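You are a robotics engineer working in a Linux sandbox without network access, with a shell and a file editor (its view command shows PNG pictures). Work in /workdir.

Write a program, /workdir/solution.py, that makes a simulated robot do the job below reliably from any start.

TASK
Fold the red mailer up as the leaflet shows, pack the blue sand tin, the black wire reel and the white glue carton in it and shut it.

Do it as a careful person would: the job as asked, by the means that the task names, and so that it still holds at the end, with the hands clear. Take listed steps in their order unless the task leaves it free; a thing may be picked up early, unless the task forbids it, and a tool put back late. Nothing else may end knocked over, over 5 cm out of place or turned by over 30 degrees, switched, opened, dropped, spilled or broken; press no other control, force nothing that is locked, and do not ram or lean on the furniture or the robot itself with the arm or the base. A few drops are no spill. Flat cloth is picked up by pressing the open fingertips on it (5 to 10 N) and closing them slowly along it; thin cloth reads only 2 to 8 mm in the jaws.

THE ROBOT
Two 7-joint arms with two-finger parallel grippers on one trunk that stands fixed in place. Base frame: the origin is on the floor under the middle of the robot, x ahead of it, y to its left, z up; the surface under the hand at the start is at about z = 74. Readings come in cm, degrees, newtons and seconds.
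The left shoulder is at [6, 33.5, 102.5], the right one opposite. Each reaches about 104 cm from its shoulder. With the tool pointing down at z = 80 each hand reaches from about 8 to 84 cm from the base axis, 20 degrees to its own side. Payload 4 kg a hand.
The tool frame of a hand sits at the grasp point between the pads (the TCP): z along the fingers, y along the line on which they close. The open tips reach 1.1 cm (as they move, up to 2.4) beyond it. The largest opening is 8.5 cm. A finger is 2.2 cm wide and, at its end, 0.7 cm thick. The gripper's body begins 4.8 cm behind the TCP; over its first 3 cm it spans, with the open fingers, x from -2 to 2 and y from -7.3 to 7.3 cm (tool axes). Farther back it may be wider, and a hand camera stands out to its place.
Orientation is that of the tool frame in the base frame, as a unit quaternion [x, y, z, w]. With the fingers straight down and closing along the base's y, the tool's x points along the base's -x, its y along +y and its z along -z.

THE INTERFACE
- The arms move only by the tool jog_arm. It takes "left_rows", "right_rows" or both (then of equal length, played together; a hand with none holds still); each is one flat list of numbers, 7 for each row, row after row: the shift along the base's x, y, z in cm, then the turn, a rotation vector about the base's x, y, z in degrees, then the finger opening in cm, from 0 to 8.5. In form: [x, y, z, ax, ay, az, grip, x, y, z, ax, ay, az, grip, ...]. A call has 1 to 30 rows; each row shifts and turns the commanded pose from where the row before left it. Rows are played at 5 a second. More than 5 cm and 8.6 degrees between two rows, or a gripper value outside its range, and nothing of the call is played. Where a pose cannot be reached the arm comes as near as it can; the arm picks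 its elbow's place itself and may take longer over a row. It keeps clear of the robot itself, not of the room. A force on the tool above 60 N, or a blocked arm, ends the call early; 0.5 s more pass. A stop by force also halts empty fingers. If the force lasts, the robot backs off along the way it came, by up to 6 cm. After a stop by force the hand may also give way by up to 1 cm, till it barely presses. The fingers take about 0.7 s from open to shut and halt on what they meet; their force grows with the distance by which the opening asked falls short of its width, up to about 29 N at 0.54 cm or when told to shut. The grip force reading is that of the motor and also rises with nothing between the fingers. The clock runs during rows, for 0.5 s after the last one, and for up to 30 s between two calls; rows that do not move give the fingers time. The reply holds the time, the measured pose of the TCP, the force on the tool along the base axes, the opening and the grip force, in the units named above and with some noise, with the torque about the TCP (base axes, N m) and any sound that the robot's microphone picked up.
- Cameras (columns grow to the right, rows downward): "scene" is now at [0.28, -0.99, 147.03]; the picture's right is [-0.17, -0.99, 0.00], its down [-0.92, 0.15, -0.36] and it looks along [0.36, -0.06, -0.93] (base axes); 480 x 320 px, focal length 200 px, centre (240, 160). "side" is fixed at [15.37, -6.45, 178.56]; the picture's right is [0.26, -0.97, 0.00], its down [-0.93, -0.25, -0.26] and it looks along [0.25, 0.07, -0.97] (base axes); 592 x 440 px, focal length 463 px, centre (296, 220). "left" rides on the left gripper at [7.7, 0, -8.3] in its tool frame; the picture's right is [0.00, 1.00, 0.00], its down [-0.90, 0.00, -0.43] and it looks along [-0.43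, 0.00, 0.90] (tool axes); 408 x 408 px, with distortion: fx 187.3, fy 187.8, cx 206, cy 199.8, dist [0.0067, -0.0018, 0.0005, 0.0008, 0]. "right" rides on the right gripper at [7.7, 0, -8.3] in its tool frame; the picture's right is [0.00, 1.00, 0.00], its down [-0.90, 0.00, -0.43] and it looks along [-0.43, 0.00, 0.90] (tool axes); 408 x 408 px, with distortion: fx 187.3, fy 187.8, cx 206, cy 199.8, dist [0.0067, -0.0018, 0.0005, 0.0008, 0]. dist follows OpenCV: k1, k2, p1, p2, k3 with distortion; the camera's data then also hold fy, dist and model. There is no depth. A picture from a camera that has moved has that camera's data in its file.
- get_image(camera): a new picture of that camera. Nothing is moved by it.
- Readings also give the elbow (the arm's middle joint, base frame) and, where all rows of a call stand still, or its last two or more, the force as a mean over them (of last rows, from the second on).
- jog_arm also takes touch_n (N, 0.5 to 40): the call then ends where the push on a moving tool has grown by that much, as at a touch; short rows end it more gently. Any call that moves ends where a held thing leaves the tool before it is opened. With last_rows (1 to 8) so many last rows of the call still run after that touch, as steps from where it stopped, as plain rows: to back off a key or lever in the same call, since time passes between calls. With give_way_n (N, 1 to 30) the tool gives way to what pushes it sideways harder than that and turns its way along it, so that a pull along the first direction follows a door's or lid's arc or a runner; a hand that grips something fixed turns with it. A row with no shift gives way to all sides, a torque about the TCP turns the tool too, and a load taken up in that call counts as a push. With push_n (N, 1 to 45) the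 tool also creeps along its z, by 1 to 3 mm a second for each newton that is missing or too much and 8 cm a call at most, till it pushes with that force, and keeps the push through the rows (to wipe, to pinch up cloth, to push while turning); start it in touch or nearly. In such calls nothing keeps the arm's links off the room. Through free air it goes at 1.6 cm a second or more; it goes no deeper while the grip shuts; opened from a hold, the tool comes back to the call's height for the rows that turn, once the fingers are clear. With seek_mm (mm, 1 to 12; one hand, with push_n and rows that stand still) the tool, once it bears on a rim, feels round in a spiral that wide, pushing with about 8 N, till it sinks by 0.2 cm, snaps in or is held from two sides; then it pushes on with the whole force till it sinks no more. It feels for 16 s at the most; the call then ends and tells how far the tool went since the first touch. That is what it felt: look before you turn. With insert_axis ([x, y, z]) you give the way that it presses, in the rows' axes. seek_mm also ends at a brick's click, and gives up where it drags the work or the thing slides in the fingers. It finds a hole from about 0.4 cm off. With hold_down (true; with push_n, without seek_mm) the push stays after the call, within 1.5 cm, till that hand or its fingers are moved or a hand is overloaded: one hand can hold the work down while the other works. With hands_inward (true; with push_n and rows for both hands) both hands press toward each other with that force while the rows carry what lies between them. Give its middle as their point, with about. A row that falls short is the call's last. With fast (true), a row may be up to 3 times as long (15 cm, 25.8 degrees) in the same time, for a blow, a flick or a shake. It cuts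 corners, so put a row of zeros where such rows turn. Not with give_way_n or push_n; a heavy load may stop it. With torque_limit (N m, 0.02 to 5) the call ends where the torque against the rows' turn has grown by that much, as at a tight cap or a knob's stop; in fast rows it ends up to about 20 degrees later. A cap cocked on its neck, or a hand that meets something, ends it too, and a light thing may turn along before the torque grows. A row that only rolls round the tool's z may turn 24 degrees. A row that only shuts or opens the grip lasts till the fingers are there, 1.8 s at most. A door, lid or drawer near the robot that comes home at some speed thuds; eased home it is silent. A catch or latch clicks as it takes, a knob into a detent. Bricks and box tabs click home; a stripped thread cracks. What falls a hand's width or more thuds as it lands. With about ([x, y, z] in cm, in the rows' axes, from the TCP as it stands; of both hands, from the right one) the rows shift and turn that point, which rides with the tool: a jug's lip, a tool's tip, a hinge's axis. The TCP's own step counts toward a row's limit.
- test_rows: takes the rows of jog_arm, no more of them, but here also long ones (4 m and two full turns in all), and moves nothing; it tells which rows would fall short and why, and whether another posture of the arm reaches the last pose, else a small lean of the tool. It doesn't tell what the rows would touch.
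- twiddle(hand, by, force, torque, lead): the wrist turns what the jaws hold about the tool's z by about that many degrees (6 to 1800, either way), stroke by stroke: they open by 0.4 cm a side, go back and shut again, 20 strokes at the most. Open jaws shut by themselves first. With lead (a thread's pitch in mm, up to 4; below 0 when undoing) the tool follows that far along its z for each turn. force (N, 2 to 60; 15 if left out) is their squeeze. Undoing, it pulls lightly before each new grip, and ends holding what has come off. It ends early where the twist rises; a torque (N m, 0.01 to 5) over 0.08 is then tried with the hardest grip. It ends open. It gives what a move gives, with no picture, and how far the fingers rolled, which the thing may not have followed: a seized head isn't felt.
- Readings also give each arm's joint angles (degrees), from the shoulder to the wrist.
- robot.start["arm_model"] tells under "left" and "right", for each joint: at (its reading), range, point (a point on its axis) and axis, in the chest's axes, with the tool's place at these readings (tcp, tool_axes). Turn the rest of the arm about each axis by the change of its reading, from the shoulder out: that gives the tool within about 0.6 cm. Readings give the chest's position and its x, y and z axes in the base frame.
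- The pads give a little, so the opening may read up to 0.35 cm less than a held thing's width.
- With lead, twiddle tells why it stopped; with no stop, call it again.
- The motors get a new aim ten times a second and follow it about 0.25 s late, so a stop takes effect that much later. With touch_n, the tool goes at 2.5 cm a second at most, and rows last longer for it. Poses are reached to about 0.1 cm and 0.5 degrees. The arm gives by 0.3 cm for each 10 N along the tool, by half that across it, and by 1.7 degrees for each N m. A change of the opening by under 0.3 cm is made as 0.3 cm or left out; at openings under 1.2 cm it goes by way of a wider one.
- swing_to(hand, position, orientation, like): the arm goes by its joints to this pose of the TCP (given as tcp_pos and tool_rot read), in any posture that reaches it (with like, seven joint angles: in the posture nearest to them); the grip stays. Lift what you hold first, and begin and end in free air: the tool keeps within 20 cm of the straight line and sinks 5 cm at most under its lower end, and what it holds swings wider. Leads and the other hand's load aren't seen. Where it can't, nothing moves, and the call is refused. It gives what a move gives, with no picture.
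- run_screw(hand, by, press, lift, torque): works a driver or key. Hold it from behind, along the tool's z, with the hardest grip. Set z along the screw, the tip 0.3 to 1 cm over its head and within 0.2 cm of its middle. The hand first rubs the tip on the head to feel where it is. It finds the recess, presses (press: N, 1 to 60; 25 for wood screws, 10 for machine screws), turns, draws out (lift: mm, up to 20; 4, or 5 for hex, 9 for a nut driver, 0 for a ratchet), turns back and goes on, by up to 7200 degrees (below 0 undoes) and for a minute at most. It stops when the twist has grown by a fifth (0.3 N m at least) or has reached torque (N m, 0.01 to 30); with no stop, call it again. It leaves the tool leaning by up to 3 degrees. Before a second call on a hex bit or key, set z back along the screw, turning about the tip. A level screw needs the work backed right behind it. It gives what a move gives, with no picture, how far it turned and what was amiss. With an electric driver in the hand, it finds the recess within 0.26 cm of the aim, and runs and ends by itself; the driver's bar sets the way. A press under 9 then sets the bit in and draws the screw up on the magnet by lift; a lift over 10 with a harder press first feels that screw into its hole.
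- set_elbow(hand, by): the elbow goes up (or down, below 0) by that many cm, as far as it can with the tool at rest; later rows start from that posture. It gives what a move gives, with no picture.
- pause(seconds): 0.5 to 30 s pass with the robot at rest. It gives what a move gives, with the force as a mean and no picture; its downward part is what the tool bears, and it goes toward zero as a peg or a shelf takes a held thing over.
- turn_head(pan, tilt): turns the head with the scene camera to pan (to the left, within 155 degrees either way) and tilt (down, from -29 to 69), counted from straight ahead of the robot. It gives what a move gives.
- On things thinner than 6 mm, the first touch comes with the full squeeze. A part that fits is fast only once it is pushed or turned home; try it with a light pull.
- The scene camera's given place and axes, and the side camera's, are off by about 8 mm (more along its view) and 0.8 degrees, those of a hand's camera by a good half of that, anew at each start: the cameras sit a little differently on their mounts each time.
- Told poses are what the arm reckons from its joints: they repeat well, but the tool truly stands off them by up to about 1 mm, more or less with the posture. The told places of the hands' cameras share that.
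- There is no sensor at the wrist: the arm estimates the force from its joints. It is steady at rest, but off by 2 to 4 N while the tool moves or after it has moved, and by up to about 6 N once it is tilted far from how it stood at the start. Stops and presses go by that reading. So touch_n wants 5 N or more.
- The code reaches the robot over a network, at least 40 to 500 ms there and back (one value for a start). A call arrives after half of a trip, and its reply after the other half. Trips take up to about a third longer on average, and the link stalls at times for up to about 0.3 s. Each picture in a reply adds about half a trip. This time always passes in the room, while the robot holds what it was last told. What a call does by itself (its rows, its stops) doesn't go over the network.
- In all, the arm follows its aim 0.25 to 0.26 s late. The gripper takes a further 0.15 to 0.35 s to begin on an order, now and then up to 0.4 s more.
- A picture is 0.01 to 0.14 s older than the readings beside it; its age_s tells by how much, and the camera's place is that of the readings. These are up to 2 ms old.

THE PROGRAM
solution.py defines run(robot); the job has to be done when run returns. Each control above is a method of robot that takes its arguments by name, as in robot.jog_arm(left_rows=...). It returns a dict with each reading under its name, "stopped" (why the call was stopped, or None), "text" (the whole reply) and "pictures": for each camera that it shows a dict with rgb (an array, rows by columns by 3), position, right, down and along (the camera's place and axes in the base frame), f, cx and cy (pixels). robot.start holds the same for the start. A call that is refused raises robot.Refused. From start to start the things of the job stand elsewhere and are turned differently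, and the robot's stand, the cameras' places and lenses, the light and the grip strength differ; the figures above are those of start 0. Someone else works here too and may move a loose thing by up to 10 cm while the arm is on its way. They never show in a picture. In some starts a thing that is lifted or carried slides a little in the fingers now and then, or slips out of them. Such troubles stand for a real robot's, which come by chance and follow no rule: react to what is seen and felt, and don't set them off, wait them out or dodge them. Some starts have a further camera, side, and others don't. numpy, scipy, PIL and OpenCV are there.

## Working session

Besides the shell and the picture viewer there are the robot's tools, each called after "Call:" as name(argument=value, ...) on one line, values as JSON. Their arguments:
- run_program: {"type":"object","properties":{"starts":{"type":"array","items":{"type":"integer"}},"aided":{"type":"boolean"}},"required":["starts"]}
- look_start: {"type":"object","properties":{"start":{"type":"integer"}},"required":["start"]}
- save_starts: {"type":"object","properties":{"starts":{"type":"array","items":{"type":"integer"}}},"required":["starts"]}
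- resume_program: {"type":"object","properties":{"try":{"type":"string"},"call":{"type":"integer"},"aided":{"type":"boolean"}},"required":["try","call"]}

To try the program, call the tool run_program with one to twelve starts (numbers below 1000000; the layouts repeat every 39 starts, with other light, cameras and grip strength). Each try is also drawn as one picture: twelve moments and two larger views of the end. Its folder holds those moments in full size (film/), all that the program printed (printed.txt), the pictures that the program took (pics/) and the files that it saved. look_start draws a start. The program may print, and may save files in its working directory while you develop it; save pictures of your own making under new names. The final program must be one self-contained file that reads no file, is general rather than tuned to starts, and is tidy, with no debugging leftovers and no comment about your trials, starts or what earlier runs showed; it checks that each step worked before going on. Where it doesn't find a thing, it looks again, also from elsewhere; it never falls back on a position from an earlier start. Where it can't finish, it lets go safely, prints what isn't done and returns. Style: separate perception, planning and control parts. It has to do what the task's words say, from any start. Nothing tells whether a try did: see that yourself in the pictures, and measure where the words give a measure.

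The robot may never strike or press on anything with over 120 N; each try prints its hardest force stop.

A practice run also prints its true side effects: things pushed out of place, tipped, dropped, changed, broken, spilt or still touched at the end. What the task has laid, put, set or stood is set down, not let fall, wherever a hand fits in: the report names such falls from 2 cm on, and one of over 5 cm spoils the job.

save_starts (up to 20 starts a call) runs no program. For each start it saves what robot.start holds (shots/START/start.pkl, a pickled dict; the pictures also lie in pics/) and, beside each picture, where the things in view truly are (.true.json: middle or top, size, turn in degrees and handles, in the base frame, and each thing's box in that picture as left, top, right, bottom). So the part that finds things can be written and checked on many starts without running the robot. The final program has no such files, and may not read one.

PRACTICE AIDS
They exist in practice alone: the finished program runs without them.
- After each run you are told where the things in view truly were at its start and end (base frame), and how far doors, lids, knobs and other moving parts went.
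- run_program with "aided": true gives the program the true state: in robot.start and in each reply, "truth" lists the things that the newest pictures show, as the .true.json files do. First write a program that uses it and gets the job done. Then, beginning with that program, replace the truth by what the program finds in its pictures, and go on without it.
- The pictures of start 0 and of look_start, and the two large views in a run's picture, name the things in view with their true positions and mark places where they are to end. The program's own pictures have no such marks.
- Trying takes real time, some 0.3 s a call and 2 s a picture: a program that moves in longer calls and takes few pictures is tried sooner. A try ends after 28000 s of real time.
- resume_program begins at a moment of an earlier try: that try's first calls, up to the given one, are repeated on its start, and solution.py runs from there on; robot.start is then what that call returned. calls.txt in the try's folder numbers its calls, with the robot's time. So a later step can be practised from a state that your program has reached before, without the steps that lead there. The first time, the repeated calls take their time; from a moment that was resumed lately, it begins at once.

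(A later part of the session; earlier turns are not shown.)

```bash
cd /workdir; cat src/e_job.py; cat src/z_dev.py
```

```text
# ======================================================================================
# The job
# ======================================================================================

LOOKOUTS = ((0, 35), (-70, 25), (50, 40))       # the hands' turn and outward lean, the usual pair first
LEAST_SCORE = 0.35                              # of an item that is taken as found
SIDE_FACING = OTHER                             # the mailer's side next to each hand once it is turned round


class Job:
    """The steps of the job. Each is checked by sight, and repeated where it hasn't worked."""

    def __init__(self, robot):
        self.robot, self.arms = robot, Arms(robot)
        self.mailer = {'x': 45.0, 'y': 10.0, 'heading': 0.0, **dict.fromkeys(FOLDS, 0.0)}
        self.room, self.views, self.grip_height = None, [], LOW_GRIP

    def steps(self):
        return [('find the mailer', self.survey),
                ('fold the front wall up', self.front_wall),
                ('fold the back wall up', self.back_wall),
                *((f'fold the ears in with the {hand} hand', partial(self.ears, hand)) for hand in ('right', 'left')),
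                *((f'roll a side wall with the {hand} hand', partial(self.side_wall, hand)) for hand in HANDS),
                *((f'pack the {name}', partial(self.pack, name)) for name in GOODS),
                ('fold the tuck flap', self.tuck_flap),
                *((f'fold a wing with the {hand} hand', partial(self.wing, hand)) for hand in HANDS),
                ('shut the lid', self.lid)]

    # ------------------------------------------------------------ looking

    def look_from(self, turn, outward):
        self.arms.park(*(lookout(self.mailer, hand, turn, outward) for hand in HANDS))
        return [self.arms.view(hand) for hand in HANDS]

    def survey(self):
        """Finds the flat blank, calibrates the cameras on it, and sees how much room there is."""
        first = [View(camera, self.robot.start['pictures'][camera]) for camera in ('scene', *HANDS)]
        self.mailer = search_mailer(first, self.mailer)
        for hand in HANDS:
            self.arms.swing(lookout(self.mailer, hand, *LOOKOUTS[-1]))
        for _ in range(3):
            views = [view for place in LOOKOUTS[::-1] for view in self.look_from(*place)] + [self.arms.view('scene')]
            self.mailer = search_mailer(views[-3:], self.mailer)
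            mailer, share = calibrate(views, self.mailer)
            if share > 0.8:
                self.mailer, self.room = mailer, find_room(first + views, mailer)
                return
        raise Trouble('no flat blank is seen')

    def inspect(self, worked=()):
        """Sees where the mailer stands and how far the folds worked on went, from elsewhere if need be."""
        for place in LOOKOUTS:
            self.views = self.look_from(*place)
            mailer, share = track_mailer(self.views, self.mailer, worked)
            if share > 0.6:
                self.mailer = mailer
                return
        raise Trouble('the mailer is not seen as it should be')

    def stands_at(self, place, mailer, distance, angle):
        return (np.hypot(mailer['x'] - place['x'], mailer['y'] - place['y']) < distance
                and abs(wrapped(mailer['heading'] - place['heading'])) < angle)

    # ------------------------------------------------------------ trying

    def achieve(self, act, usual, done, place=None, tries=3):
        """Acts, with the mailer at a place, and inspects until done() holds; usual is what the action makes of it."""
        for attempt in range(tries):
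            if done():
                return
            if place:
                self.bring_to(place)
            try:
                act(attempt)
                self.mailer.update(usual)
            except Trouble as trouble:
                print(f'Backing off: {trouble}')
                self.arms.recover(trouble)
            self.inspect([name for name in usual if name in FOLDS])
        if not done():
            raise Trouble(f'it did not work in {tries} tries')

    def fold(self, act, usual, least, place=None, tries=3):
        """Acts until the folds named in least have gone at least so far."""
        self.achieve(act, usual, lambda: all(self.mailer[name] >= least[name] for name in least), place, tries)

    def with_either_hand(self, plan, *arguments):
        self.arms.play(easier(lambda hand: plan(self.mailer, hand, *arguments)))

    def with_hold(self, hand, plan):
        """One hand follows the plan while the other holds the front wall."""
        self.arms.play(take_hold(self.mailer, OTHER[hand], self.grip_height))
        seen, _ = track_mailer([self.arms.view(hand)], self.mailer, ())
        if not self.stands_at(self.mailer, seen, 0.7, 4):
            raise Trouble('the mailer is not where the hand holds')
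        self.arms.play(plan(self.mailer, hand))
        self.arms.play(let_go(self.mailer, OTHER[hand], self.grip_height))

    def bring_to(self, place):
        self.achieve(lambda _: self.with_either_hand(carry, place, self.room, self.grip_height),
                     {**place, 'front wall': 88}, lambda: self.stands_at(place, self.mailer, 2.5, 7), tries=5)

    # ------------------------------------------------------------ folding

    def front_wall(self):
        self.fold(lambda attempt: self.with_either_hand(lift_front_wall, min(1.7 + 0.25 * attempt, 2.6)),
                  {'front wall': 24}, {'front wall': 14}, tries=7)
        self.fold(lambda _: self.with_either_hand(fold_front_wall),
                  {'front wall': 95, 'left front ear': -44, 'right front ear': -44}, {'front wall': 84})

    def back_wall(self):
        place = work_place(self.room, 0)
        self.fold(lambda _: self.with_either_hand(crease_back_wall),
                  {'base': 0, 'back wall': 29, 'front wall': 85}, {'back wall': 20}, place, tries=5)
        self.fold(lambda _: self.arms.play(raise_back_wall(self.mailer, 'left')),
                  {'base': 0, 'back wall': 48}, {'back wall': 40}, place)
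        self.fold(lambda _: self.arms.play(fold_back_wall(self.mailer, 'left')),
                  {'back wall': 98, 'front wall': 80, 'left back ear': -42, 'right back ear': -42},
                  {'back wall': 87}, place, tries=4)

    def ears(self, hand):
        ears = [f'{SIDE_FACING[hand]} {end} ear' for end in ('front', 'back')]
        self.fold(lambda _: self.with_hold(hand, fold_ears), {'back wall': 88, **dict.fromkeys(ears, 86)},
                  dict.fromkeys(ears, 60), work_place(self.room, 180))

    def side_wall(self, hand):
        side, clicks = SIDE_FACING[hand], self.arms.clicks

        def stands():
            return self.mailer[f'{side} outer wall'] > 80

        def roll(attempt):
            self.with_hold(hand, partial(seat_side_wall, x=2.5 * (-1) ** attempt) if stands() else roll_side_wall)

        self.achieve(roll, {f'{side} {name}': 90 for name in ('outer wall', 'wall top', 'inner wall')},
                     lambda: stands() and self.arms.clicks >= clicks + 2, work_place(self.room, 180), tries=4)

    def tuck_flap(self):
        self.fold(lambda _: self.with_hold('left', fold_tuck_flap), {'tuck flap': 55}, {'tuck flap': 40},
                  work_place(self.room, 180))

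    def wing(self, hand):
        wing = f'{SIDE_FACING[hand]} lid wing'
        self.fold(lambda _: self.with_hold(hand, fold_wing), {wing: 91}, {wing: 80}, work_place(self.room, 180))

    def lid(self):
        flaps = ('tuck flap', 'left lid wing', 'right lid wing')
        self.fold(lambda _: self.arms.play(shut_lid(self.mailer)), {'lid': 91, **dict.fromkeys(flaps, 89)},
                  {'lid': 85, **dict.fromkeys(flaps, 75)}, shutting_place(self.room))

    # ------------------------------------------------------------ packing

    def views_from(self, poses):
        views = []
        for pose in poses:
            self.arms.park(pose)
            views.append(self.arms.view(pose.hand))
        return views

    def find_goods(self, name):
        """Looks from one place after another till the item shows; tells also where its neighbours are."""
        for spot in search_spots(self.mailer, self.room):
            views = self.views_from(lookout(spot, 'right', outward=lean, distance=27) for lean in (-20, 0))
            region = (self.room.near + 1, self.room.far), (spot['y'] - 24, spot['y'] + 20)
            finds = {item: find_item(views, self.mailer, item, region, 0.2) for item in GOODS}
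            finds = {item: found for item, found in finds.items() if found.score > LEAST_SCORE}
            if name in finds:
                yield finds.pop(name), [found.place for found in finds.values()]

    def hover_over(self, name):
        """Brings the open hand over an item and sees it from there; returns its place and the hand's turn."""
        for found, neighbours in self.find_goods(name):
            for _ in range(3):
                views = self.views_from(hover_poses(name, found, grasp_turn(name, found, neighbours)))
                before, found = found, find_item(views, self.mailer, name, square_round(found.place, 11), 0.1)
                if found.score < LEAST_SCORE:
                    break
                if np.hypot(*(found.place - before.place)[:2]) < 1.5:
                    return found, grasp_turn(name, found, neighbours)
        raise Trouble(f'the {name} is not found')

    def transfer(self, name):
        """Takes an item into its berth, and lets go on the floor or at a touch just short of it."""
        found, turn = self.hover_over(name)
        self.arms.play(pick_up(name, found, turn))
        self.arms.play([Move(way_in(self.mailer, name, self.arms.aims['right'].grip), step=3, laden=True)])
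        if abs(self.arms.opening('right') - GOODS[name].length + 0.08) > 0.3:
            raise Slipped(f'the {name} is not in the hand')
        berth = berth_pose(self.mailer, name, 0, self.arms.aims['right'].grip)
        try:
            self.arms.play(lower(berth))
        except Touched:
            if self.arms.aims['right'].place[2] > berth.place[2] + 1.7:
                raise
        self.arms.play(release(self.mailer, name, self.arms.aims['right']))

    def is_packed(self, name):
        berth = berth_place(self.mailer, name)
        return match_item(self.views, self.mailer, name, square_round(berth, 2), 0.15, berth[2]).score > LEAST_SCORE

    def pack(self, name):
        self.grip_height = HIGH_GRIP
        self.achieve(lambda _: self.transfer(name), {}, lambda: self.is_packed(name), packing_place(self.room), tries=6)


def run(robot):
    job = Job(robot)
    steps = job.steps()
    for number, (_, step) in enumerate(steps):
        try:
            step()
        except Trouble as trouble:
            print(f'Stopped: {trouble}. Not done: ' + '; '.join(what for what, _ in steps[number:]))
            with suppress(Trouble):
                job.arms.back_off()
            return
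    print('The mailer is folded, packed and shut.')

# ---------------- dev hooks (not part of the final program)
import time as _time, builtins as _b
_LOG=[None]
def print(*a,loud=False):
    if LOCAL[0]: return _b.print(*a)
    if _LOG[0] is None: _LOG[0]=open('log.txt','w')
    _b.print(*a,file=_LOG[0],flush=True)
    if loud or str(a[0]).startswith(('STOP','DONE','Back')): _b.print(*a)
TRUTH={}; SEEN=set(); LOCAL=[False]; T0=_time.time()
def _ab(n): return ''.join(w[0] for w in n.split()) if n!='lid' else n
def _note(reply):
    SEEN.clear()
    for t in reply.get('truth',[]): n=t['name'].replace('red mailer ',''); TRUTH[n]=t; SEEN.add(n)
def _true(m):
    t=TRUTH['red mailer']; return {**m,'x':t['centre'][0],'y':t['centre'][1],'heading':m['heading']+wrapped(t['yaw']+90-m['heading']),**{n:TRUTH[n]['now'] for n in FOLDS if n in TRUTH and 'now' in TRUTH[n]},**({'base':0} if LOCAL[0] else {})}
_call=Arms.call
def call(self,control,**kw):
    r=_call(self,control,**kw); _note(r)
    ex=[l for l in r['text'].split('\n') if l.startswith(('heard','touch:','WARN'))]
    if control=='set_elbow': print(f"   elbow {kw['hand']} t={r['t']:.0f}",np.round(r[kw['hand']+'_elbow']).astype(int),np.round(r[kw['hand']+'_joint angles']).astype(int))
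    if control=='jog_arm' and 'out of reach' in r['text']: ex+=[l[:260] for l in r['text'].split('\n') if 'out of reach' in l]
    if control=='swing_to': ex.append('swing '+kw['hand'])
    if r['stopped']: ex.append('STOP '+r['stopped'][:70])
    if ex: print(f"   t={r['t']:.0f}",*ex)
    return r
Arms.call=call
_track=track_mailer; _last={}
def track_mailer(views,mailer,worked):
    t0=_time.time()
    m,share=(_true(mailer),1.0) if LOCAL[0] else _track(views,mailer,worked)
    out=f" see{len(views)} t={JOB[0].arms.readings['t']:.0f} ({m['x']:.1f},{m['y']:.1f},{m['heading']:.0f}) q={share:.2f}"
    if 'red mailer' in TRUTH:
        t=_true(m); out+='' if LOCAL[0] else f" err({m['x']-t['x']:.2f},{m['y']-t['y']:.2f},{m['heading']-t['heading']:.1f})"
        out+=' '+' '.join(f"{_ab(n)}={m[n]:.0f}"+('' if LOCAL[0] else f"/{t[n]:.0f}") for n in FOLDS if n in worked or abs(m[n]-_last.get(n,0))>4 or(n in SEEN and abs(m[n]-t[n])>6))
    else: out+=' '+' '.join(f"{_ab(n)}={m[n]:.0f}" for n in FOLDS if n in worked or abs(m[n]-_last.get(n,0))>4)
    _last.update(m)
    if len(views)>1 or not LOCAL[0]: print(out)
    if not LOCAL[0]: _dump('track',views,mailer,worked,m)
    return m,share
_N=[0]
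def _dump(kind,views,*rest):
    import pickle
    _N[0]+=1; pickle.dump(([v.raw for v in views],rest,dict(TRUTH),set(SEEN)),open(f'{_N[0]:03d}_{kind}.pkl','wb'))
_vinit=View.__init__
def vinit(self,camera,picture): _vinit(self,camera,picture); self.raw=(camera,picture)
View.__init__=vinit
_find=match_item
def match_item(views,mounts,name,region,cell,level):
    t=TRUTH.get(name); xr,yr=region
    if LOCAL[0]:
        c=np.array(t['centre'])-GOODS[name].height/2*Z
        return Found(c,t['yaw'],float(xr[0]<c[0]<xr[1] and yr[0]<c[1]<yr[1]))
    f=_find(views,mounts,name,region,cell,level); _dump('item',views,mounts,name,xr,yr,cell)
    e=f"err{np.round(f.place+GOODS[name].height/2*Z-t['centre'],2)}"+('' if GOODS[name].round else f" {wrapped(2*(f.heading-t['yaw']))/2:.0f}") if t and name in SEEN else ''
    if f.score>0.15 or cell<0.2: print(f"  {name.split()[-1]} c{cell} {np.round(f.place,1)} s={f.score:.2f} {e}")
    return f
_fi=find_item
def find_item(views,mounts,name,region,cell): return match_item(views,mounts,name,region,cell,0) if LOCAL[0] else _fi(views,mounts,name,region,cell)
_cal=calibrate
def calibrate(views,mailer):
    m,share=(_true(mailer),1.0) if LOCAL[0] else _cal(views,mailer)
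    if not LOCAL[0]:
        _dump('cal',views,mailer)
        print(f" cal q={share:.2f}",*[np.round([m[k] for k in mount_keys(h)],2) for h in HANDS],*([np.round([m[k]-_true(m)[k] for k in PLACE],2)] if TRUTH else []))
    return m,share
_room=find_room
def find_room(views,mailer):
    r=_room(views[:3] if LOCAL[0] else views,JOB[1] if LOCAL[0] else mailer); print(' room',*np.round(r)); return r
_search=search_mailer
def search_mailer(views,mailer):
    if LOCAL[0] and views[0].camera!='scene': return mailer
    m=_search(views,mailer)
    if LOCAL[0]: JOB.append(_cal(views,m)[0])
    return m
_view=Arms.view
def view(self,camera):
    if LOCAL[0]: v=View.__new__(View); v.camera='none'; return v
    return _view(self,camera)
Arms.view=view
JOB=[]; FIRST,LAST,RESUME=0,99,None
def run(robot):
    LOCAL[0]=type(robot).__name__=='Sim'; _note(robot.start); job=Job(robot); JOB.append(job)
    if RESUME: RESUME(job)
    for number,(what,step) in list(enumerate(job.steps()))[FIRST:LAST+1]:
        print(f"[{number}] {what} t={job.arms.readings['t']:.0f}")
        if not LOCAL[0]: __import__('pickle').dump((job.mailer,job.room and tuple(job.room)),open(f'state{number}.pkl','wb'))
        try: step()
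        except Trouble as trouble: print('STOPPED',trouble); job.arms.back_off(); return
    print('DONE',f"t={job.arms.readings['t']:.0f}")
VERBOSE=[0]; NOISE=[0.0]; _seen={}; _rng=np.random.default_rng(0)
def fm(v,n): return '('+','.join(f'{x+0.0:.{n}f}' for x in np.round(v,n)+0.0)+')'
_play=Arms.play
def play(self,moves):
    for i,mv in enumerate(moves):
        try: _play(self,[mv])
        finally:
          if VERBOSE[0] or not LOCAL[0]:
            m=JOB[0].mailer; F=turn_about(Z,m['heading']); o=np.array([m['x'],m['y'],TABLE]); out=f"    {i} t={self.readings['t']:.0f}"
            for p in mv.paths:
                h=p[0].hand; q=self.pose(h); w=self.opening(h); out+=f" {h[0].upper()}{fm((q.place+q.axes[:,2]*tip_reach(w)-o)@F,1)}F{fm(self.readings[h+'_contact_force']@F,0)}"+(f'g{w:.2f}' if abs(w-p[-1].grip)>0.12 else '')
            if 'red mailer' in TRUTH:
                t=_true(m); b=np.r_[((np.array([t['x'],t['y'],TABLE])-o)@F)[:2],t['heading']-m['heading']]
                if abs(b-_seen.get('b',0)).max()>0.15: out+=' box'+fm(b,1); _seen['b']=b
                for n in FOLDS:
                    if abs(t[n]-_seen.get(n,0))>2.5: out+=f' {_ab(n)}={t[n]:.0f}'; _seen[n]=t[n]
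            print(out)
Arms.play=play
_tm=track_mailer
def track_mailer(views,mailer,worked):
    m,q=_tm(views,mailer,worked)
    if LOCAL[0] and NOISE[0]:
        m={**m,'x':m['x']+NOISE[0]*_rng.uniform(-1,1),'y':m['y']+NOISE[0]*_rng.uniform(-1,1),'heading':m['heading']+NOISE[0]*4*_rng.uniform(-1,1)}
    return m,q
```

```bash
cd /workdir; cat src/b_see.py
```

```text
# ======================================================================================
# Perception
# ======================================================================================

PRISMS = [np.array([(x, y, z) for x, y in panel.outline for z in (-SKIN, SKIN)]) for panel in PANELS.values()]
CORNERS = np.vstack(PRISMS)
CORNER_PANEL = np.repeat(np.arange(len(PRISMS)), [len(prism) for prism in PRISMS])
PANEL_STARTS = np.cumsum([len(prism) for prism in PRISMS])[:-1]
PLACE = {'x': 2.0, 'y': 2.0, 'heading': 6.0}       # with their usual doubts
TEMPLATE_REACH = 4.2

Room = namedtuple('Room', 'near far right left')
Found = namedtuple('Found', 'place heading score')


def mount_keys(camera):
    """The names of a camera's mounting errors: three shifts and three turns."""
    return [(camera, i) for i in range(6)]


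def sample(image, pixels):
    """The image's values at these (column, row) places; zero outside it."""
    pixels = np.clip(pixels - 0.5, -1e4, 1e4).astype(np.float32)
    return cv2.remap(image, pixels[..., 0], pixels[..., 1], cv2.INTER_LINEAR)


def near(mask, reach):
    """The pixels within so many pixels of a mask."""
    return cv2.distanceTransform((~mask).astype(np.uint8), cv2.DIST_L2, 3) <= reach


class View:
    """A picture with its camera, and what the colour of each pixel tells."""

    def __init__(self, camera, picture):
        self.camera = camera
        self.place = np.array(picture['position'], float)
        self.axes = Rotation.from_matrix([picture[key] for key in ('right', 'down', 'along')]).as_matrix()
        self.focal = np.array([picture['f'], picture.get('fy', picture['f'])])
        self.centre = np.array([picture['cx'], picture['cy']])
        self.distortion = picture.get('dist', np.zeros(5))
        self.rgb = cv2.GaussianBlur(np.asarray(picture['rgb'], np.float32)[..., :3], (0, 0), 0.7)
        r, g, b = cv2.split(self.rgb)
        red = (r - g > 0.28 * (r + g) + 4) & (g - b < 0.12 * (r + g) + 2)
        table = (g > 1.12 * r + 4) & (g > 1.03 * b)
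        dark = self.rgb.max(axis=2) < 48
        cut_edge = (r > g) & near(red, 5) & near(table, 6)
        self.redness = r - g
        self.inside = np.select([red | cut_edge, dark], [1.0, 0.0], -1.0).astype(np.float32)
        self.table = table.astype(np.float32)
        self.card = np.select([red, table, dark], [1.0, -1.0, 0.0], -0.4).astype(np.float32)
        down, across = (np.indices(r.shape).T - self.centre[::-1]).T / self.focal[0]
        fingers = (camera in HANDS) & ((down > 0.19) | (down > 0.08) & (np.abs(across) < 0.09))
        self.clear = (~fingers).astype(np.float32)

    def project(self, points, mounts):
        """Where points of the base frame lie in the picture, given the camera's mounting errors."""
        error = np.array([mounts.get(key, 0.0) for key in mount_keys(self.camera)])
        seen = (points - self.place) @ (turn_about(error[3:]) @ self.axes).T + error[:3]
        u, v = (np.clip(seen[..., i] / np.maximum(seen[..., 2], 0.5), -3, 3) for i in (0, 1))
        k1, k2, p1, p2, k3 = self.distortion
        r2 = np.minimum(u * u + v * v, 3.0)
        radial = 1 + r2 * (k1 + r2 * (k2 + r2 * k3))
        bent = np.stack([u * radial + 2 * p1 * u * v + p2 * (r2 + 2 * u * u),
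                         v * radial + 2 * p2 * u * v + p1 * (r2 + 2 * v * v)], axis=-1)
        return bent * self.focal + self.centre

    def ground_point(self, pixel, height):
        """About where the ray through a pixel meets a level plane."""
        ray = np.append((pixel - self.centre) / self.focal, 1) @ self.axes
        return self.place + ray * (height - self.place[2]) / min(ray[2], -0.1)


def on_panels(placed, panel, local):
    axes, origins = placed
    return np.einsum('nij,nj->ni', axes[panel], local) + origins[panel]


def silhouette(view, mailer, placed):
    """The mask of the modelled mailer in a view, and each panel's corners with their hull."""
    mask = np.zeros(view.card.shape, np.uint8)
    pixels = view.project(on_panels(placed, CORNER_PANEL, CORNERS), mailer).astype(np.float32)
    hulls = []
    for corners in np.split(pixels, PANEL_STARTS):
        hull = cv2.convexHull(corners, returnPoints=False).ravel()
        cv2.fillConvexPoly(mask, ((corners[hull] - 0.5) * 8).round().astype(np.int32), 1, shift=3)
        hulls.append((corners, hull))
    return mask, hulls


def overlap(views, mailer):
    """How much red the modelled mailer covers, less what else it covers, in pixels."""
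    placed = place_panels(mailer)
    return sum(float(view.card[silhouette(view, mailer, placed)[0] > 0].sum()) for view in views)


def match_outline(view, mailer, span):
    """Points of the model's outline, each with the red edge found within span pixels across it.

    Returns their panels, places on the panels, normals and edge pixels, and how many could have shown.
    """
    placed = place_panels(mailer)
    mask, hulls = silhouette(view, mailer, placed)
    panel, local, normal = [], [], []
    for i, (corners, hull) in enumerate(hulls):
        for a, b in zip(hull, np.roll(hull, -1)):
            along = corners[b] - corners[a]
            count = min(int(np.hypot(*along) / 3), 60)
            for share in (np.arange(count) + 0.5) / max(count, 1):
                panel.append(i)
                local.append(PRISMS[i][a] + share * (PRISMS[i][b] - PRISMS[i][a]))
                normal.append(np.array([along[1], -along[0]]) / np.hypot(*along))
    panel, local, normal = np.array(panel, int), np.reshape(local, (-1, 3)), np.reshape(normal, (-1, 2))
    if len(panel) == 0:
        return panel, local, normal, normal, 0
    pixels = view.project(on_panels(placed, panel, local), mailer)
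    steps = np.arange(-span - 2.5, span + 3, 0.5)
    lines = pixels[:, None] + steps[:, None] * normal[:, None]
    beside = (steps >= 2) & (steps <= 4)
    card, redness = sample(view.inside, lines), sample(view.redness, lines)
    could_show = ((sample(mask, lines)[:, beside].max(axis=1) == 0)
                  & (np.abs(card[:, np.abs(steps) == 3]).min(axis=1) > 0.5))
    fall = redness[:, :-2] - redness[:, 2:]
    before, here, after = fall[:, 3:-5], fall[:, 4:-4], fall[:, 5:-3]
    edge = (card[:, :-10] > 0.5) & (card[:, 10:] < -0.5) & (here >= before) & (here > after) & (here > 6)
    best = np.arange(len(panel)), np.argmax(np.where(edge, here, 0), axis=1)
    curve = np.minimum(before[best] - 2 * here[best] + after[best], -1e-3)
    offset = steps[5:-5][best[1]] + 0.25 * (before[best] - after[best]) / curve
    keep = could_show & edge.any(axis=1)
    found = pixels + offset[:, None] * normal
    return panel[keep], local[keep], normal[keep], found[keep], int(could_show.sum())


def fit_outline(views, mailer, doubts, spans=(7, 5, 3, 2, 2)):
    """Fits the values named in doubts (name: standard deviation) to the red edges in the views.

    Returns the fitted mailer and the share of its outline that lies on such an edge.
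    """
    names, sigma = list(doubts), np.array(list(doubts.values()))
    start = np.array([mailer.get(name, 0.0) for name in names])
    change = np.zeros(len(names))

    def changed(by):
        return {**mailer, **dict(zip(names, start + by * sigma))}

    def misses(by):
        model = changed(by)
        placed = place_panels(model)
        return np.concatenate([((view.project(on_panels(placed, panel, local), model) - found) * normal).sum(axis=1)
                               for view, (panel, local, normal, found, _) in zip(views, matches)])

    for span in spans:
        matches = [match_outline(view, changed(change), span) for view in views]
        miss = misses(change)
        slopes = np.stack([(misses(change + 0.01 * unit) - miss) / 0.01 for unit in np.eye(len(names))], axis=1)
        step = np.zeros(len(names))
        for _ in range(4):
            weights = 0.3 / (1 + ((miss + slopes @ step) / (0.3 * span)) ** 2)
            weighted = slopes.T * weights
            step = -np.linalg.solve(weighted @ slopes + np.eye(len(names)), weighted @ miss + change)
        change = change + step
    could_show = sum(match[-1] for match in matches)
    return changed(change), np.sum(np.abs(misses(change)) < 1.5) / max(could_show, 60)


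def climb(views, mailer, step):
    """Shifts and turns the model in ever smaller steps for as long as it covers more red."""
    best = overlap(views, mailer)
    while step > 0.2:
        trials = [{**mailer, name: mailer[name] + sign * step * doubt / 2}
                  for name, doubt in PLACE.items() for sign in (-1, 1)]
        scores = [overlap(views, trial) for trial in trials]
        if max(scores) > best:
            best, mailer = max(scores), trials[int(np.argmax(scores))]
        else:
            step /= 2
    return mailer


def search_mailer(views, mailer):
    """Looks for the mailer, folded as it is, round the largest red patch of each view."""
    trials = []
    for view in views:
        count, _, stats, centres = cv2.connectedComponentsWithStats((view.card > 0.5).astype(np.uint8))
        if count < 2:
            continue
        patch = centres[1 + np.argmax(stats[1:, cv2.CC_STAT_AREA])]
        for heading in range(-180, 180, 15):
            trial = {**mailer, 'x': 0.0, 'y': 0.0, 'heading': heading}
            middle = on_panels(place_panels(trial), CORNER_PANEL, CORNERS).mean(axis=0)
            trial['x'], trial['y'], _ = view.ground_point(patch, middle[2]) - middle
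            trials.append(trial)
    trials.sort(key=lambda trial: -overlap(views, trial))
    return max((climb(views, trial, 4.0) for trial in trials[:6] + [mailer]), key=lambda trial: overlap(views, trial))


def scan_folds(views, mailer, folds):
    """Tries each of these folds at all angles; a fold that doesn't show stays as it is thought to be."""
    for name in folds:
        angles = mailer[name] + np.arange(-176, 177, 4.0)
        angles = angles[(angles > -85) & (angles < 170)]
        scores = [overlap(views, {**mailer, name: angle}) - min(12 * abs(angle - mailer[name]), 90) for angle in angles]
        mailer = {**mailer, name: angles[int(np.argmax(scores))]}
    return mailer


def track_mailer(views, mailer, worked):
    """Where the mailer is now and how far the folds worked on went; also how well that fits."""
    doubts = {**PLACE, **dict.fromkeys(FOLDS, 2.0), 'base': 0.1, **dict.fromkeys(worked, 8.0)}
    fits = []
    for guess in (lambda: mailer, lambda: search_mailer(views, mailer)):
        model = scan_folds(views, guess(), worked)
        model = scan_folds(views, climb(views, model, 1.0), worked)
        fits.append(fit_outline(views, model, doubts))
        if fits[-1][1] > 0.7:
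            break
    return max(fits, key=lambda fit: fit[1])


def calibrate(views, mailer):
    """Fits the cameras' mounting errors together with the place of the flat blank."""
    doubts = dict(PLACE)
    for camera in sorted({view.camera for view in views}):
        doubts.update(zip(mount_keys(camera), [0.5] * 6 if camera in HANDS else [1.0] * 6))
    return fit_outline(views, mailer, doubts, (10, 8, 6, 4, 3, 2, 2))


def level_grid(x_range, y_range, cell, height):
    x, y = np.meshgrid(np.arange(*x_range, cell), np.arange(*y_range, cell), indexing='ij')
    return np.stack([x, y, np.full_like(x, height, float)], axis=-1)


def find_room(views, mailer):
    """The limits of the bare table round the mailer: its front edge, and what stands behind and beside."""
    grid = level_grid((0.0, 120.0), (-80.0, 80.0), 0.5, TABLE)
    bare = (np.max([sample(view.table, view.project(grid, mailer)) for view in views], axis=0) > 0.5).astype(np.uint8)
    corners = (on_panels(place_panels(mailer), CORNER_PANEL, CORNERS) - grid[0, 0])[:, 1::-1] / 0.5
    blank = np.zeros_like(bare)
    for panel in np.split(corners.round().astype(np.int32), PANEL_STARTS):
        cv2.fillConvexPoly(blank, cv2.convexHull(panel), 1)
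    taken = cv2.morphologyEx(1 - (bare | blank), cv2.MORPH_OPEN, np.ones((5, 5), np.uint8)) > 0
    x, y = grid[taken][:, 0], grid[taken][:, 1]
    aside = y - mailer['y']
    near = x[(np.abs(aside) < 15) & (x < mailer['x'])].max(initial=0.0)
    far = x[(np.abs(aside) < 15) & (x > mailer['x'] + FLAP_REACH)].min(initial=120.0)
    between = (x > near + 4) & (x < min(far - 4, mailer['x'] + LID_REACH))
    return Room(near, far, y[between & (aside < 0)].max(initial=-80.0), y[between & (aside > 0)].min(initial=80.0))


def item_headings(item):
    return [0] if item.round else range(-90, 90, 4)


def item_templates(item, cell):
    """For each heading of an item: its top's inside, and its outline's normals as three products."""
    size = int(TEMPLATE_REACH / cell)
    x, y = np.mgrid[-size:size + 1, -size:size + 1] * cell
    for heading in item_headings(item):
        c, s = cos_sin(heading)
        outside = np.hypot(x, y) - item.length / 2 if item.round else np.maximum(
            np.abs(c * x + s * y) - item.length / 2, np.abs(c * y - s * x) - item.width / 2)
        nx, ny = np.gradient(outside, cell)
        line = np.exp(-(outside / cell) ** 2)
        inside = (outside < -0.25).astype(float)
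        yield inside / inside.sum(), [line * part / line.sum() for part in (nx * nx, 2 * nx * ny, ny * ny)]


def item_scores(view, mounts, name, grid, cell):
    """How much each cell of a level grid looks like the middle of an item's top, for each heading."""
    def mean(image, kernel):
        return cv2.filter2D(image.astype(np.float32), -1, kernel / 1.0)

    pixels = view.project(grid, mounts)
    rgb, clear = sample(view.rgb, pixels), sample(view.clear, pixels) > 0.99
    r, g, b = cv2.split(rgb)
    light = np.log(np.maximum(g, b) + 10)
    gx, gy = np.gradient(cv2.GaussianBlur(light, (0, 0), 0.1 / cell), cell)
    power = gx * gx + gy * gy + 0.3 ** 2
    edges = [clear * part / power for part in (gx * gx, gx * gy, gy * gy)]
    plain = rgb.max(axis=2) - rgb.min(axis=2) < 0.22 * rgb.max(axis=2) + 6
    blue = b - np.maximum(r, g) > 0.22 * b + 8
    white = plain & (rgb.min(axis=2) > 135)
    orange = (r > 150) & (g > 0.45 * r) & (b < 0.6 * r)
    scores = []
    for inside, outline in item_templates(GOODS[name], cell):
        if name == 'black wire reel':
            hub = np.clip((mean(light, inside) - cv2.GaussianBlur(light, (0, 0), 0.2 / cell)) / 0.3, 0, 1)
            looks = mean(plain & (rgb.max(axis=2) < 135), inside) * (0.4 + 0.6 * hub)
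        elif name == 'blue sand tin':
            looks = np.minimum(mean(white | blue, inside) / 0.8, 1) * np.clip(mean(blue, inside) / 0.06, 0.3, 1)
        else:
            looks = np.minimum(mean(white | orange, inside) / 0.7, 1) * (1 - np.minimum(mean(blue, inside) / 0.1, 1))
        scores.append(looks * sum(mean(edge, part) for edge, part in zip(edges, outline)))
    return np.array(scores)


def match_item(views, mounts, name, region, cell, level):
    """The best place for the middle of an item that stands on a level, within a region's x and y ranges."""
    item, rim = GOODS[name], int(TEMPLATE_REACH / cell)
    grid = level_grid(*(np.array(region) + (-rim * cell, rim * cell)), cell, level + item.height)
    scores = np.mean([item_scores(view, mounts, name, grid, cell) for view in views], axis=0)[:, rim:-rim, rim:-rim]
    k, i, j = np.unravel_index(np.argmax(scores), scores.shape)
    return Found(grid[rim + i, rim + j] - item.height * Z, item_headings(item)[k], scores[k, i, j])


def find_item(views, mounts, name, region, cell):
    """Finds an item on the board, or on the table if that is what shows round it."""
    found = match_item(views, mounts, name, region, cell, TABLE + BOARD)
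    ring = found.place + 3.9 * np.array([[(*cos_sin(angle), 0) for angle in range(0, 360, 5)]])
    bare = np.mean([sample(view.table, view.project(ring, mounts)) for view in views])
    return match_item(views, mounts, name, region, cell, TABLE) if bare > 0.3 else found


def square_round(place, reach):
    return [(value - reach, value + reach) for value in place[:2]]
```

```bash
cd /workdir; for d in runs/027_start67 runs/027_start39 runs/027_start41 runs/027_start43; do echo == $d; awk '/^\[1\]/{f=1} /^\[2\]/{f=0} f' $d/log.txt | cut -c1-170 | head -34; done
```

```text
== runs/027_start67
[1] fold the front wall up t=31
    0 t=36 L(-13.3,-2.6,0.7)F(-1,-1,0) R(1.2,-2.1,1.4)F(-1,0,1) box(0.1,0.0,1.1)
    1 t=38 L(-13.1,-2.5,0.1)F(0,0,1) R(1.1,-2.1,0.5)F(-1,-7,24)
    2 t=40 L(-12.0,-2.5,0.0)F(-18,-1,7) R(1.2,-2.0,0.6)F(6,1,21) box(0.5,0.1,1.1)
    3 t=44 L(-9.4,-2.5,4.3)F(1,0,0) box(0.8,0.2,0.1)
    4 t=45 L(-12.0,5.0,14.0)F(0,-1,-1) R(0.5,-2.2,10.5)F(0,1,0) box(0.5,0.1,0.1)
    0 t=47 L(-4.5,16.7,28.6)F(0,0,-2) R(4.6,-16.7,28.7)F(1,3,2)
 see2 t=47 (62.1,15.1,-16) q=0.95 err(-0.09,-0.02,-0.5) fw=-1/0
    0 t=51 L(-13.3,-2.6,0.7)F(0,-2,0) R(1.1,-2.0,1.4)F(2,1,1) box(0.1,0.0,0.5)
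    1 t=53 L(-13.1,-2.6,0.1)F(0,0,0) R(0.9,-2.0,0.6)F(0,-7,26)
    2 t=55 L(-12.0,-2.5,0.0)F(-22,1,8) R(1.2,-1.9,0.6)F(8,-3,23) box(0.5,0.1,0.5)
    3 t=59 L(-9.4,-2.6,4.3)F(0,-1,0) box(0.8,0.2,0.5)
    4 t=60 L(-12.0,4.9,14.0)F(0,-1,-1) R(0.4,-2.1,10.5)F(-1,1,0) box(0.5,0.1,0.5)
    0 t=62 L(-4.6,16.5,28.6)F(0,0,-1) R(4.4,-16.5,28.6)F(0,1,0)
 see2 t=62 (62.5,15.1,-16) q=0.94 err(-0.13,-0.02,-0.8) fw=-1/0
    0 t=66 L(-13.3,-2.5,0.7)F(-1,0,1) R(1.2,-2.1,1.3)F(1,1,2) box(0.1,0.0,0.8)
    1 t=68 L(-13.2,-2.6,0.0)F(1,-1,1) R(1.1,-2.0,0.6)F(-2,-7,26)
    2 t=70 L(-12.0,-2.5,0.0)F(-25,0,10) R(1.3,-2.0,0.6)F(9,0,21) box(0.6,0.2,0.8)
    3 t=74 L(-9.5,-2.6,4.2)F(-1,-2,-1) box(1.1,0.3,-0.2)
    4 t=76 L(-12.0,5.0,14.0)F(-1,-1,0) R(0.6,-2.1,10.4)F(0,1,0) box(0.8,0.1,-0.2)
    0 t=78 L(-4.7,16.6,28.5)F(1,-1,-2) R(4.8,-16.6,28.6)F(0,1,1)
 see2 t=78 (63.2,15.1,-16) q=0.95 err(-0.08,0.06,-0.2) fw=-1/0
    0 t=81 L(-13.3,-2.5,0.8)F(0,-1,0) R(1.0,-2.0,1.4)F(1,1,1) box(0.1,0.0,0.2)
    1 t=83 L(-13.1,-2.5,0.0)F(0,-1,0) R(1.0,-2.1,0.6)F(-2,-8,25)
    2 t=85 L(-11.4,-2.5,0.0)F(-21,-1,7) R(1.2,-2.0,0.6)F(9,1,20) box(1.1,0.2,1.2)
    3 t=89 L(-9.4,-2.5,4.3)F(-1,-1,0)
    4 t=91 L(-12.0,5.0,14.0)F(0,-1,-1) R(0.4,-2.2,10.4)F(1,2,0) box(0.9,0.1,1.2)
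    0 t=93 L(-4.8,16.5,28.6)F(-1,0,-1) R(4.7,-16.6,28.6)F(1,2,0)
 see2 t=93 (64.0,14.8,-16) q=0.97 err(-0.14,-0.06,-0.9) fw=-1/0
    0 t=97 L(-13.3,-2.5,0.8)F(-2,-2,0) R(1.2,-2.1,1.2)F(2,2,1) box(0.1,0.1,0.9)
    1 t=98 L(-13.1,-2.5,0.1)F(-1,-2,1) R(1.1,-2.1,0.6)F(-2,-8,26)
    2 t=101 L(-11.3,-2.5,0.0)F(-22,0,8) R(1.3,-2.0,0.5)F(7,0,19) box(1.2,0.2,0.9)
    3 t=105 L(-9.3,-2.6,4.3)F(0,-1,0) box(1.4,0.3,0.9)
    4 t=107 L(-12.0,4.9,14.1)F(0,0,0) R(0.6,-2.2,10.4)F(0,2,1) box(1.2,0.2,0.9)
== runs/027_start39
[1] fold the front wall up t=31
    0 t=37 R(-13.4,2.5,0.7)F(0,0,1) L(1.0,2.2,1.3)F(-1,-1,0) box(0.1,0.0,0.8)
    1 t=38 R(-13.2,2.5,0.1)F(-1,0,1) L(0.8,2.2,0.6)F(7,1,55)
    2 t=40 R(-12.5,2.6,0.0)F(-23,-2,8) L(0.8,2.2,0.6)F(16,-1,56)
   t=42 STOP stopped in row 5 (left hand): the force on the tool passed its limit a
    3 t=42 R(-12.3,2.6,0.3)F(0,1,1) box(0.3,0.0,0.8)
Backing off: stopped in row 5 (left hand): the force on the tool passed its limit at 60 N (the readings are from after the stop); the commanded pose is now the measured o
   t=44 STOP stopped in row 3 (left hand): the force on the tool passed its limit a
    0 t=44 L(0.9,2.2,0.6)F(0,3,8) R(-10.8,2.5,0.5)F(0,1,0) box(0.2,-0.2,0.8)
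    0 t=49 L(2.0,6.7,25.1)F(-1,-1,0) R(-13.0,2.4,24.7)F(0,-1,0)
    0 t=52 L(8.7,15.0,28.3)F(-1,0,-1) R(-3.7,-16.9,28.5)F(-1,0,2)
 see2 t=52 (34.2,17.9,21) q=0.97 err(0.02,-0.10,-0.5) fw=-1/0
    0 t=56 R(-13.3,2.5,0.7)F(0,1,1) L(1.0,2.2,1.3)F(-2,1,0) box(0.0,0.1,0.5)
   t=58 STOP stopped in row 5 (left hand): the force on the tool passed its limit a
    1 t=58 R(-13.1,2.5,0.0)F(0,2,0) L(1.0,2.2,0.6)F(-1,1,3)
Backing off: stopped in row 5 (left hand): the force on the tool passed its limit at 60 N (the readings are from after the stop); the commanded pose is now the measured o
    0 t=62 L(8.6,15.1,28.3)F(-1,0,-2) R(-4.0,-16.7,28.5)F(-2,-1,1)
    0 t=62 L(8.7,15.0,28.4)F(-2,2,-1) R(-3.9,-16.9,28.4)F(-1,-2,1)
 see2 t=62 (34.1,17.9,21) q=0.97 err(-0.06,-0.07,-0.5) fw=-1/0
    0 t=67 R(-13.3,2.5,0.8)F(-2,0,1) L(1.0,2.2,1.3)F(-2,-1,0)
    1 t=68 R(-13.1,2.4,0.1)F(-2,0,1) L(0.9,2.4,0.5)F(11,3,58)g0.21
   t=70 STOP stopped in row 6 (left hand): the force on the tool passed its limit a
    2 t=70 R(-12.5,2.4,0.0)F(-1,1,1) L(1.0,2.4,0.6)F(2,3,6)g0.13 box(0.1,-0.1,0.5)
Backing off: stopped in row 6 (left hand): the force on the tool passed its limit at 60 N (the readings are from after the stop); the commanded pose is now the measured o
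   t=72 STOP stopped in row 3 (left hand): the force on the tool passed its limit a
    0 t=72 L(1.1,2.5,0.7)F(-1,3,8)g0.36 R(-12.5,2.5,0.1)F(-1,1,0)
    0 t=77 L(2.1,7.0,24.9)F(-2,2,-1) R(-12.6,2.5,24.6)F(-1,0,1)
    0 t=79 L(8.7,15.0,28.3)F(-2,1,-1) R(-3.8,-16.9,28.4)F(-2,-1,-1)
 see2 t=79 (34.3,17.9,22) q=0.97 err(-0.04,-0.11,-0.4) fw=-1/0
    0 t=84 R(-13.3,2.5,0.7)F(-2,0,0) L(1.1,2.1,1.3)F(-2,1,1) box(0.1,0.1,0.4)
    1 t=86 R(-13.1,2.5,0.1)F(-1,0,2) L(0.9,2.1,0.5)F(9,2,57)
   t=88 STOP stopped in row 8 (left hand): the force on the tool passed its limit a
    2 t=88 R(-12.5,2.6,0.0)F(-1,0,4) L(1.0,2.2,0.7)F(0,1,-1)g0.21
Backing off: stopped in row 8 (left hand): the force on the tool passed its limit at 60 N (the readings are from after the stop); the commanded pose is now the measured o
== runs/027_start41
[1] fold the front wall up t=26
    0 t=31 R(-13.4,2.5,0.7)F(0,2,0) L(1.1,2.1,1.2)F(-1,1,0) box(-0.1,-0.1,-0.2)
    1 t=33 R(-13.2,2.4,0.1)F(0,2,0) L(0.9,2.1,0.6)F(-5,5,30)
    2 t=35 R(-12.5,2.7,0.0)F(-20,-5,6) L(1.0,2.1,0.6)F(5,3,26)
    3 t=39 R(-10.1,2.7,4.7)F(-12,-1,6) box(0.1,0.0,-0.2) fw=51
    4 t=41 R(-12.1,-5.0,13.9)F(1,1,1) L(0.5,2.1,10.4)F(0,0,0) box(-0.2,0.0,-0.2) fw=23
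    0 t=43 L(1.3,17.2,28.6)F(0,2,2) R(-1.4,-17.1,28.6)F(1,1,0)
 see2 t=43 (62.6,14.1,4) q=0.95 err(0.08,0.06,-0.3) fw=26/23
    0 t=48 R(-13.6,-5.0,0.8)F(-2,1,-1) L(1.1,2.1,1.3)F(-1,1,2) box(-0.1,-0.1,0.3)
    1 t=49 R(-13.4,-5.0,0.2)F(0,2,-1) L(1.0,2.1,0.6)F(-4,5,29)
    2 t=53 R(-3.2,-5.0,3.0)F(-14,-4,10) fw=142 lfe=-12 rfe=-12
    3 t=66 R(-2.4,-5.0,1.6)F(-17,-7,23) box(0.1,-0.1,0.3) fw=162 lfe=-79 rfe=-79
    4 t=69 R(-9.5,-7.0,13.0)F(-1,1,0) fw=96 lfe=-45 rfe=-45
    5 t=71 L(1.0,2.0,12.5)F(-1,1,1) box(-0.2,0.0,0.3)
    0 t=73 L(1.0,17.1,28.4)F(-1,1,1) R(-1.1,-17.3,28.6)F(0,1,-2)
 see2 t=73 (62.5,14.1,4) q=0.95 err(0.08,0.08,0.3) fw=98/96 lfe=-44/-45 rfe=-44/-45
== runs/027_start43
[1] fold the front wall up t=31
    0 t=36 R(-13.3,2.5,0.7)F(1,-1,-1) L(1.0,2.1,1.2)F(0,1,1) box(0.0,0.1,-0.3)
    1 t=38 R(-13.2,2.4,0.0)F(1,0,0) L(0.9,2.1,0.6)F(1,2,42)
    2 t=40 R(-12.5,2.4,0.0)F(-17,0,-1) L(0.9,2.1,0.6)F(9,1,40)
    3 t=44 R(-10.3,2.5,4.6)F(-9,-2,3) fw=52
    4 t=46 R(-12.0,-5.0,14.0)F(0,-1,0) L(0.5,2.1,10.5)F(0,2,-2) box(-0.2,0.1,0.7) fw=23
    0 t=49 L(-9.4,14.4,28.6)F(0,0,-1) R(9.3,-14.5,28.6)F(-2,-1,-1)
 see2 t=49 (41.4,12.5,-33) q=0.95 err(0.03,-0.07,-0.6) fw=27/23
    0 t=53 R(-13.6,-5.0,0.7)F(-1,-1,1) L(1.1,2.2,1.2)F(0,0,1) box(-0.1,0.0,0.6)
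    1 t=55 R(-13.4,-5.0,0.2)F(1,-1,0) L(1.0,2.2,0.6)F(-1,2,42)
    2 t=58 R(-3.2,-5.1,3.1)F(-6,-5,11) fw=141 lfe=-11 rfe=-11
    3 t=72 R(-2.4,-5.1,1.7)F(-4,-10,25) fw=162 lfe=-79 rfe=-79
    4 t=75 R(-9.6,-7.1,13.0)F(2,1,-1) fw=96 lfe=-45 rfe=-45
    5 t=76 L(1.1,2.2,12.5)F(1,0,-1)
   elbow right t=81 [ 14 -30 144] [ 25  13  -8 107 -24  48 -28]
    0 t=82 L(-9.2,14.5,28.5)F(0,0,-2) R(9.1,-14.5,28.6)F(1,-2,0)
 see2 t=82 (41.3,12.6,-32) q=0.96 err(-0.03,-0.08,-0.3) fw=99/96 lfe=-45/-45 rfe=-47/-45
```

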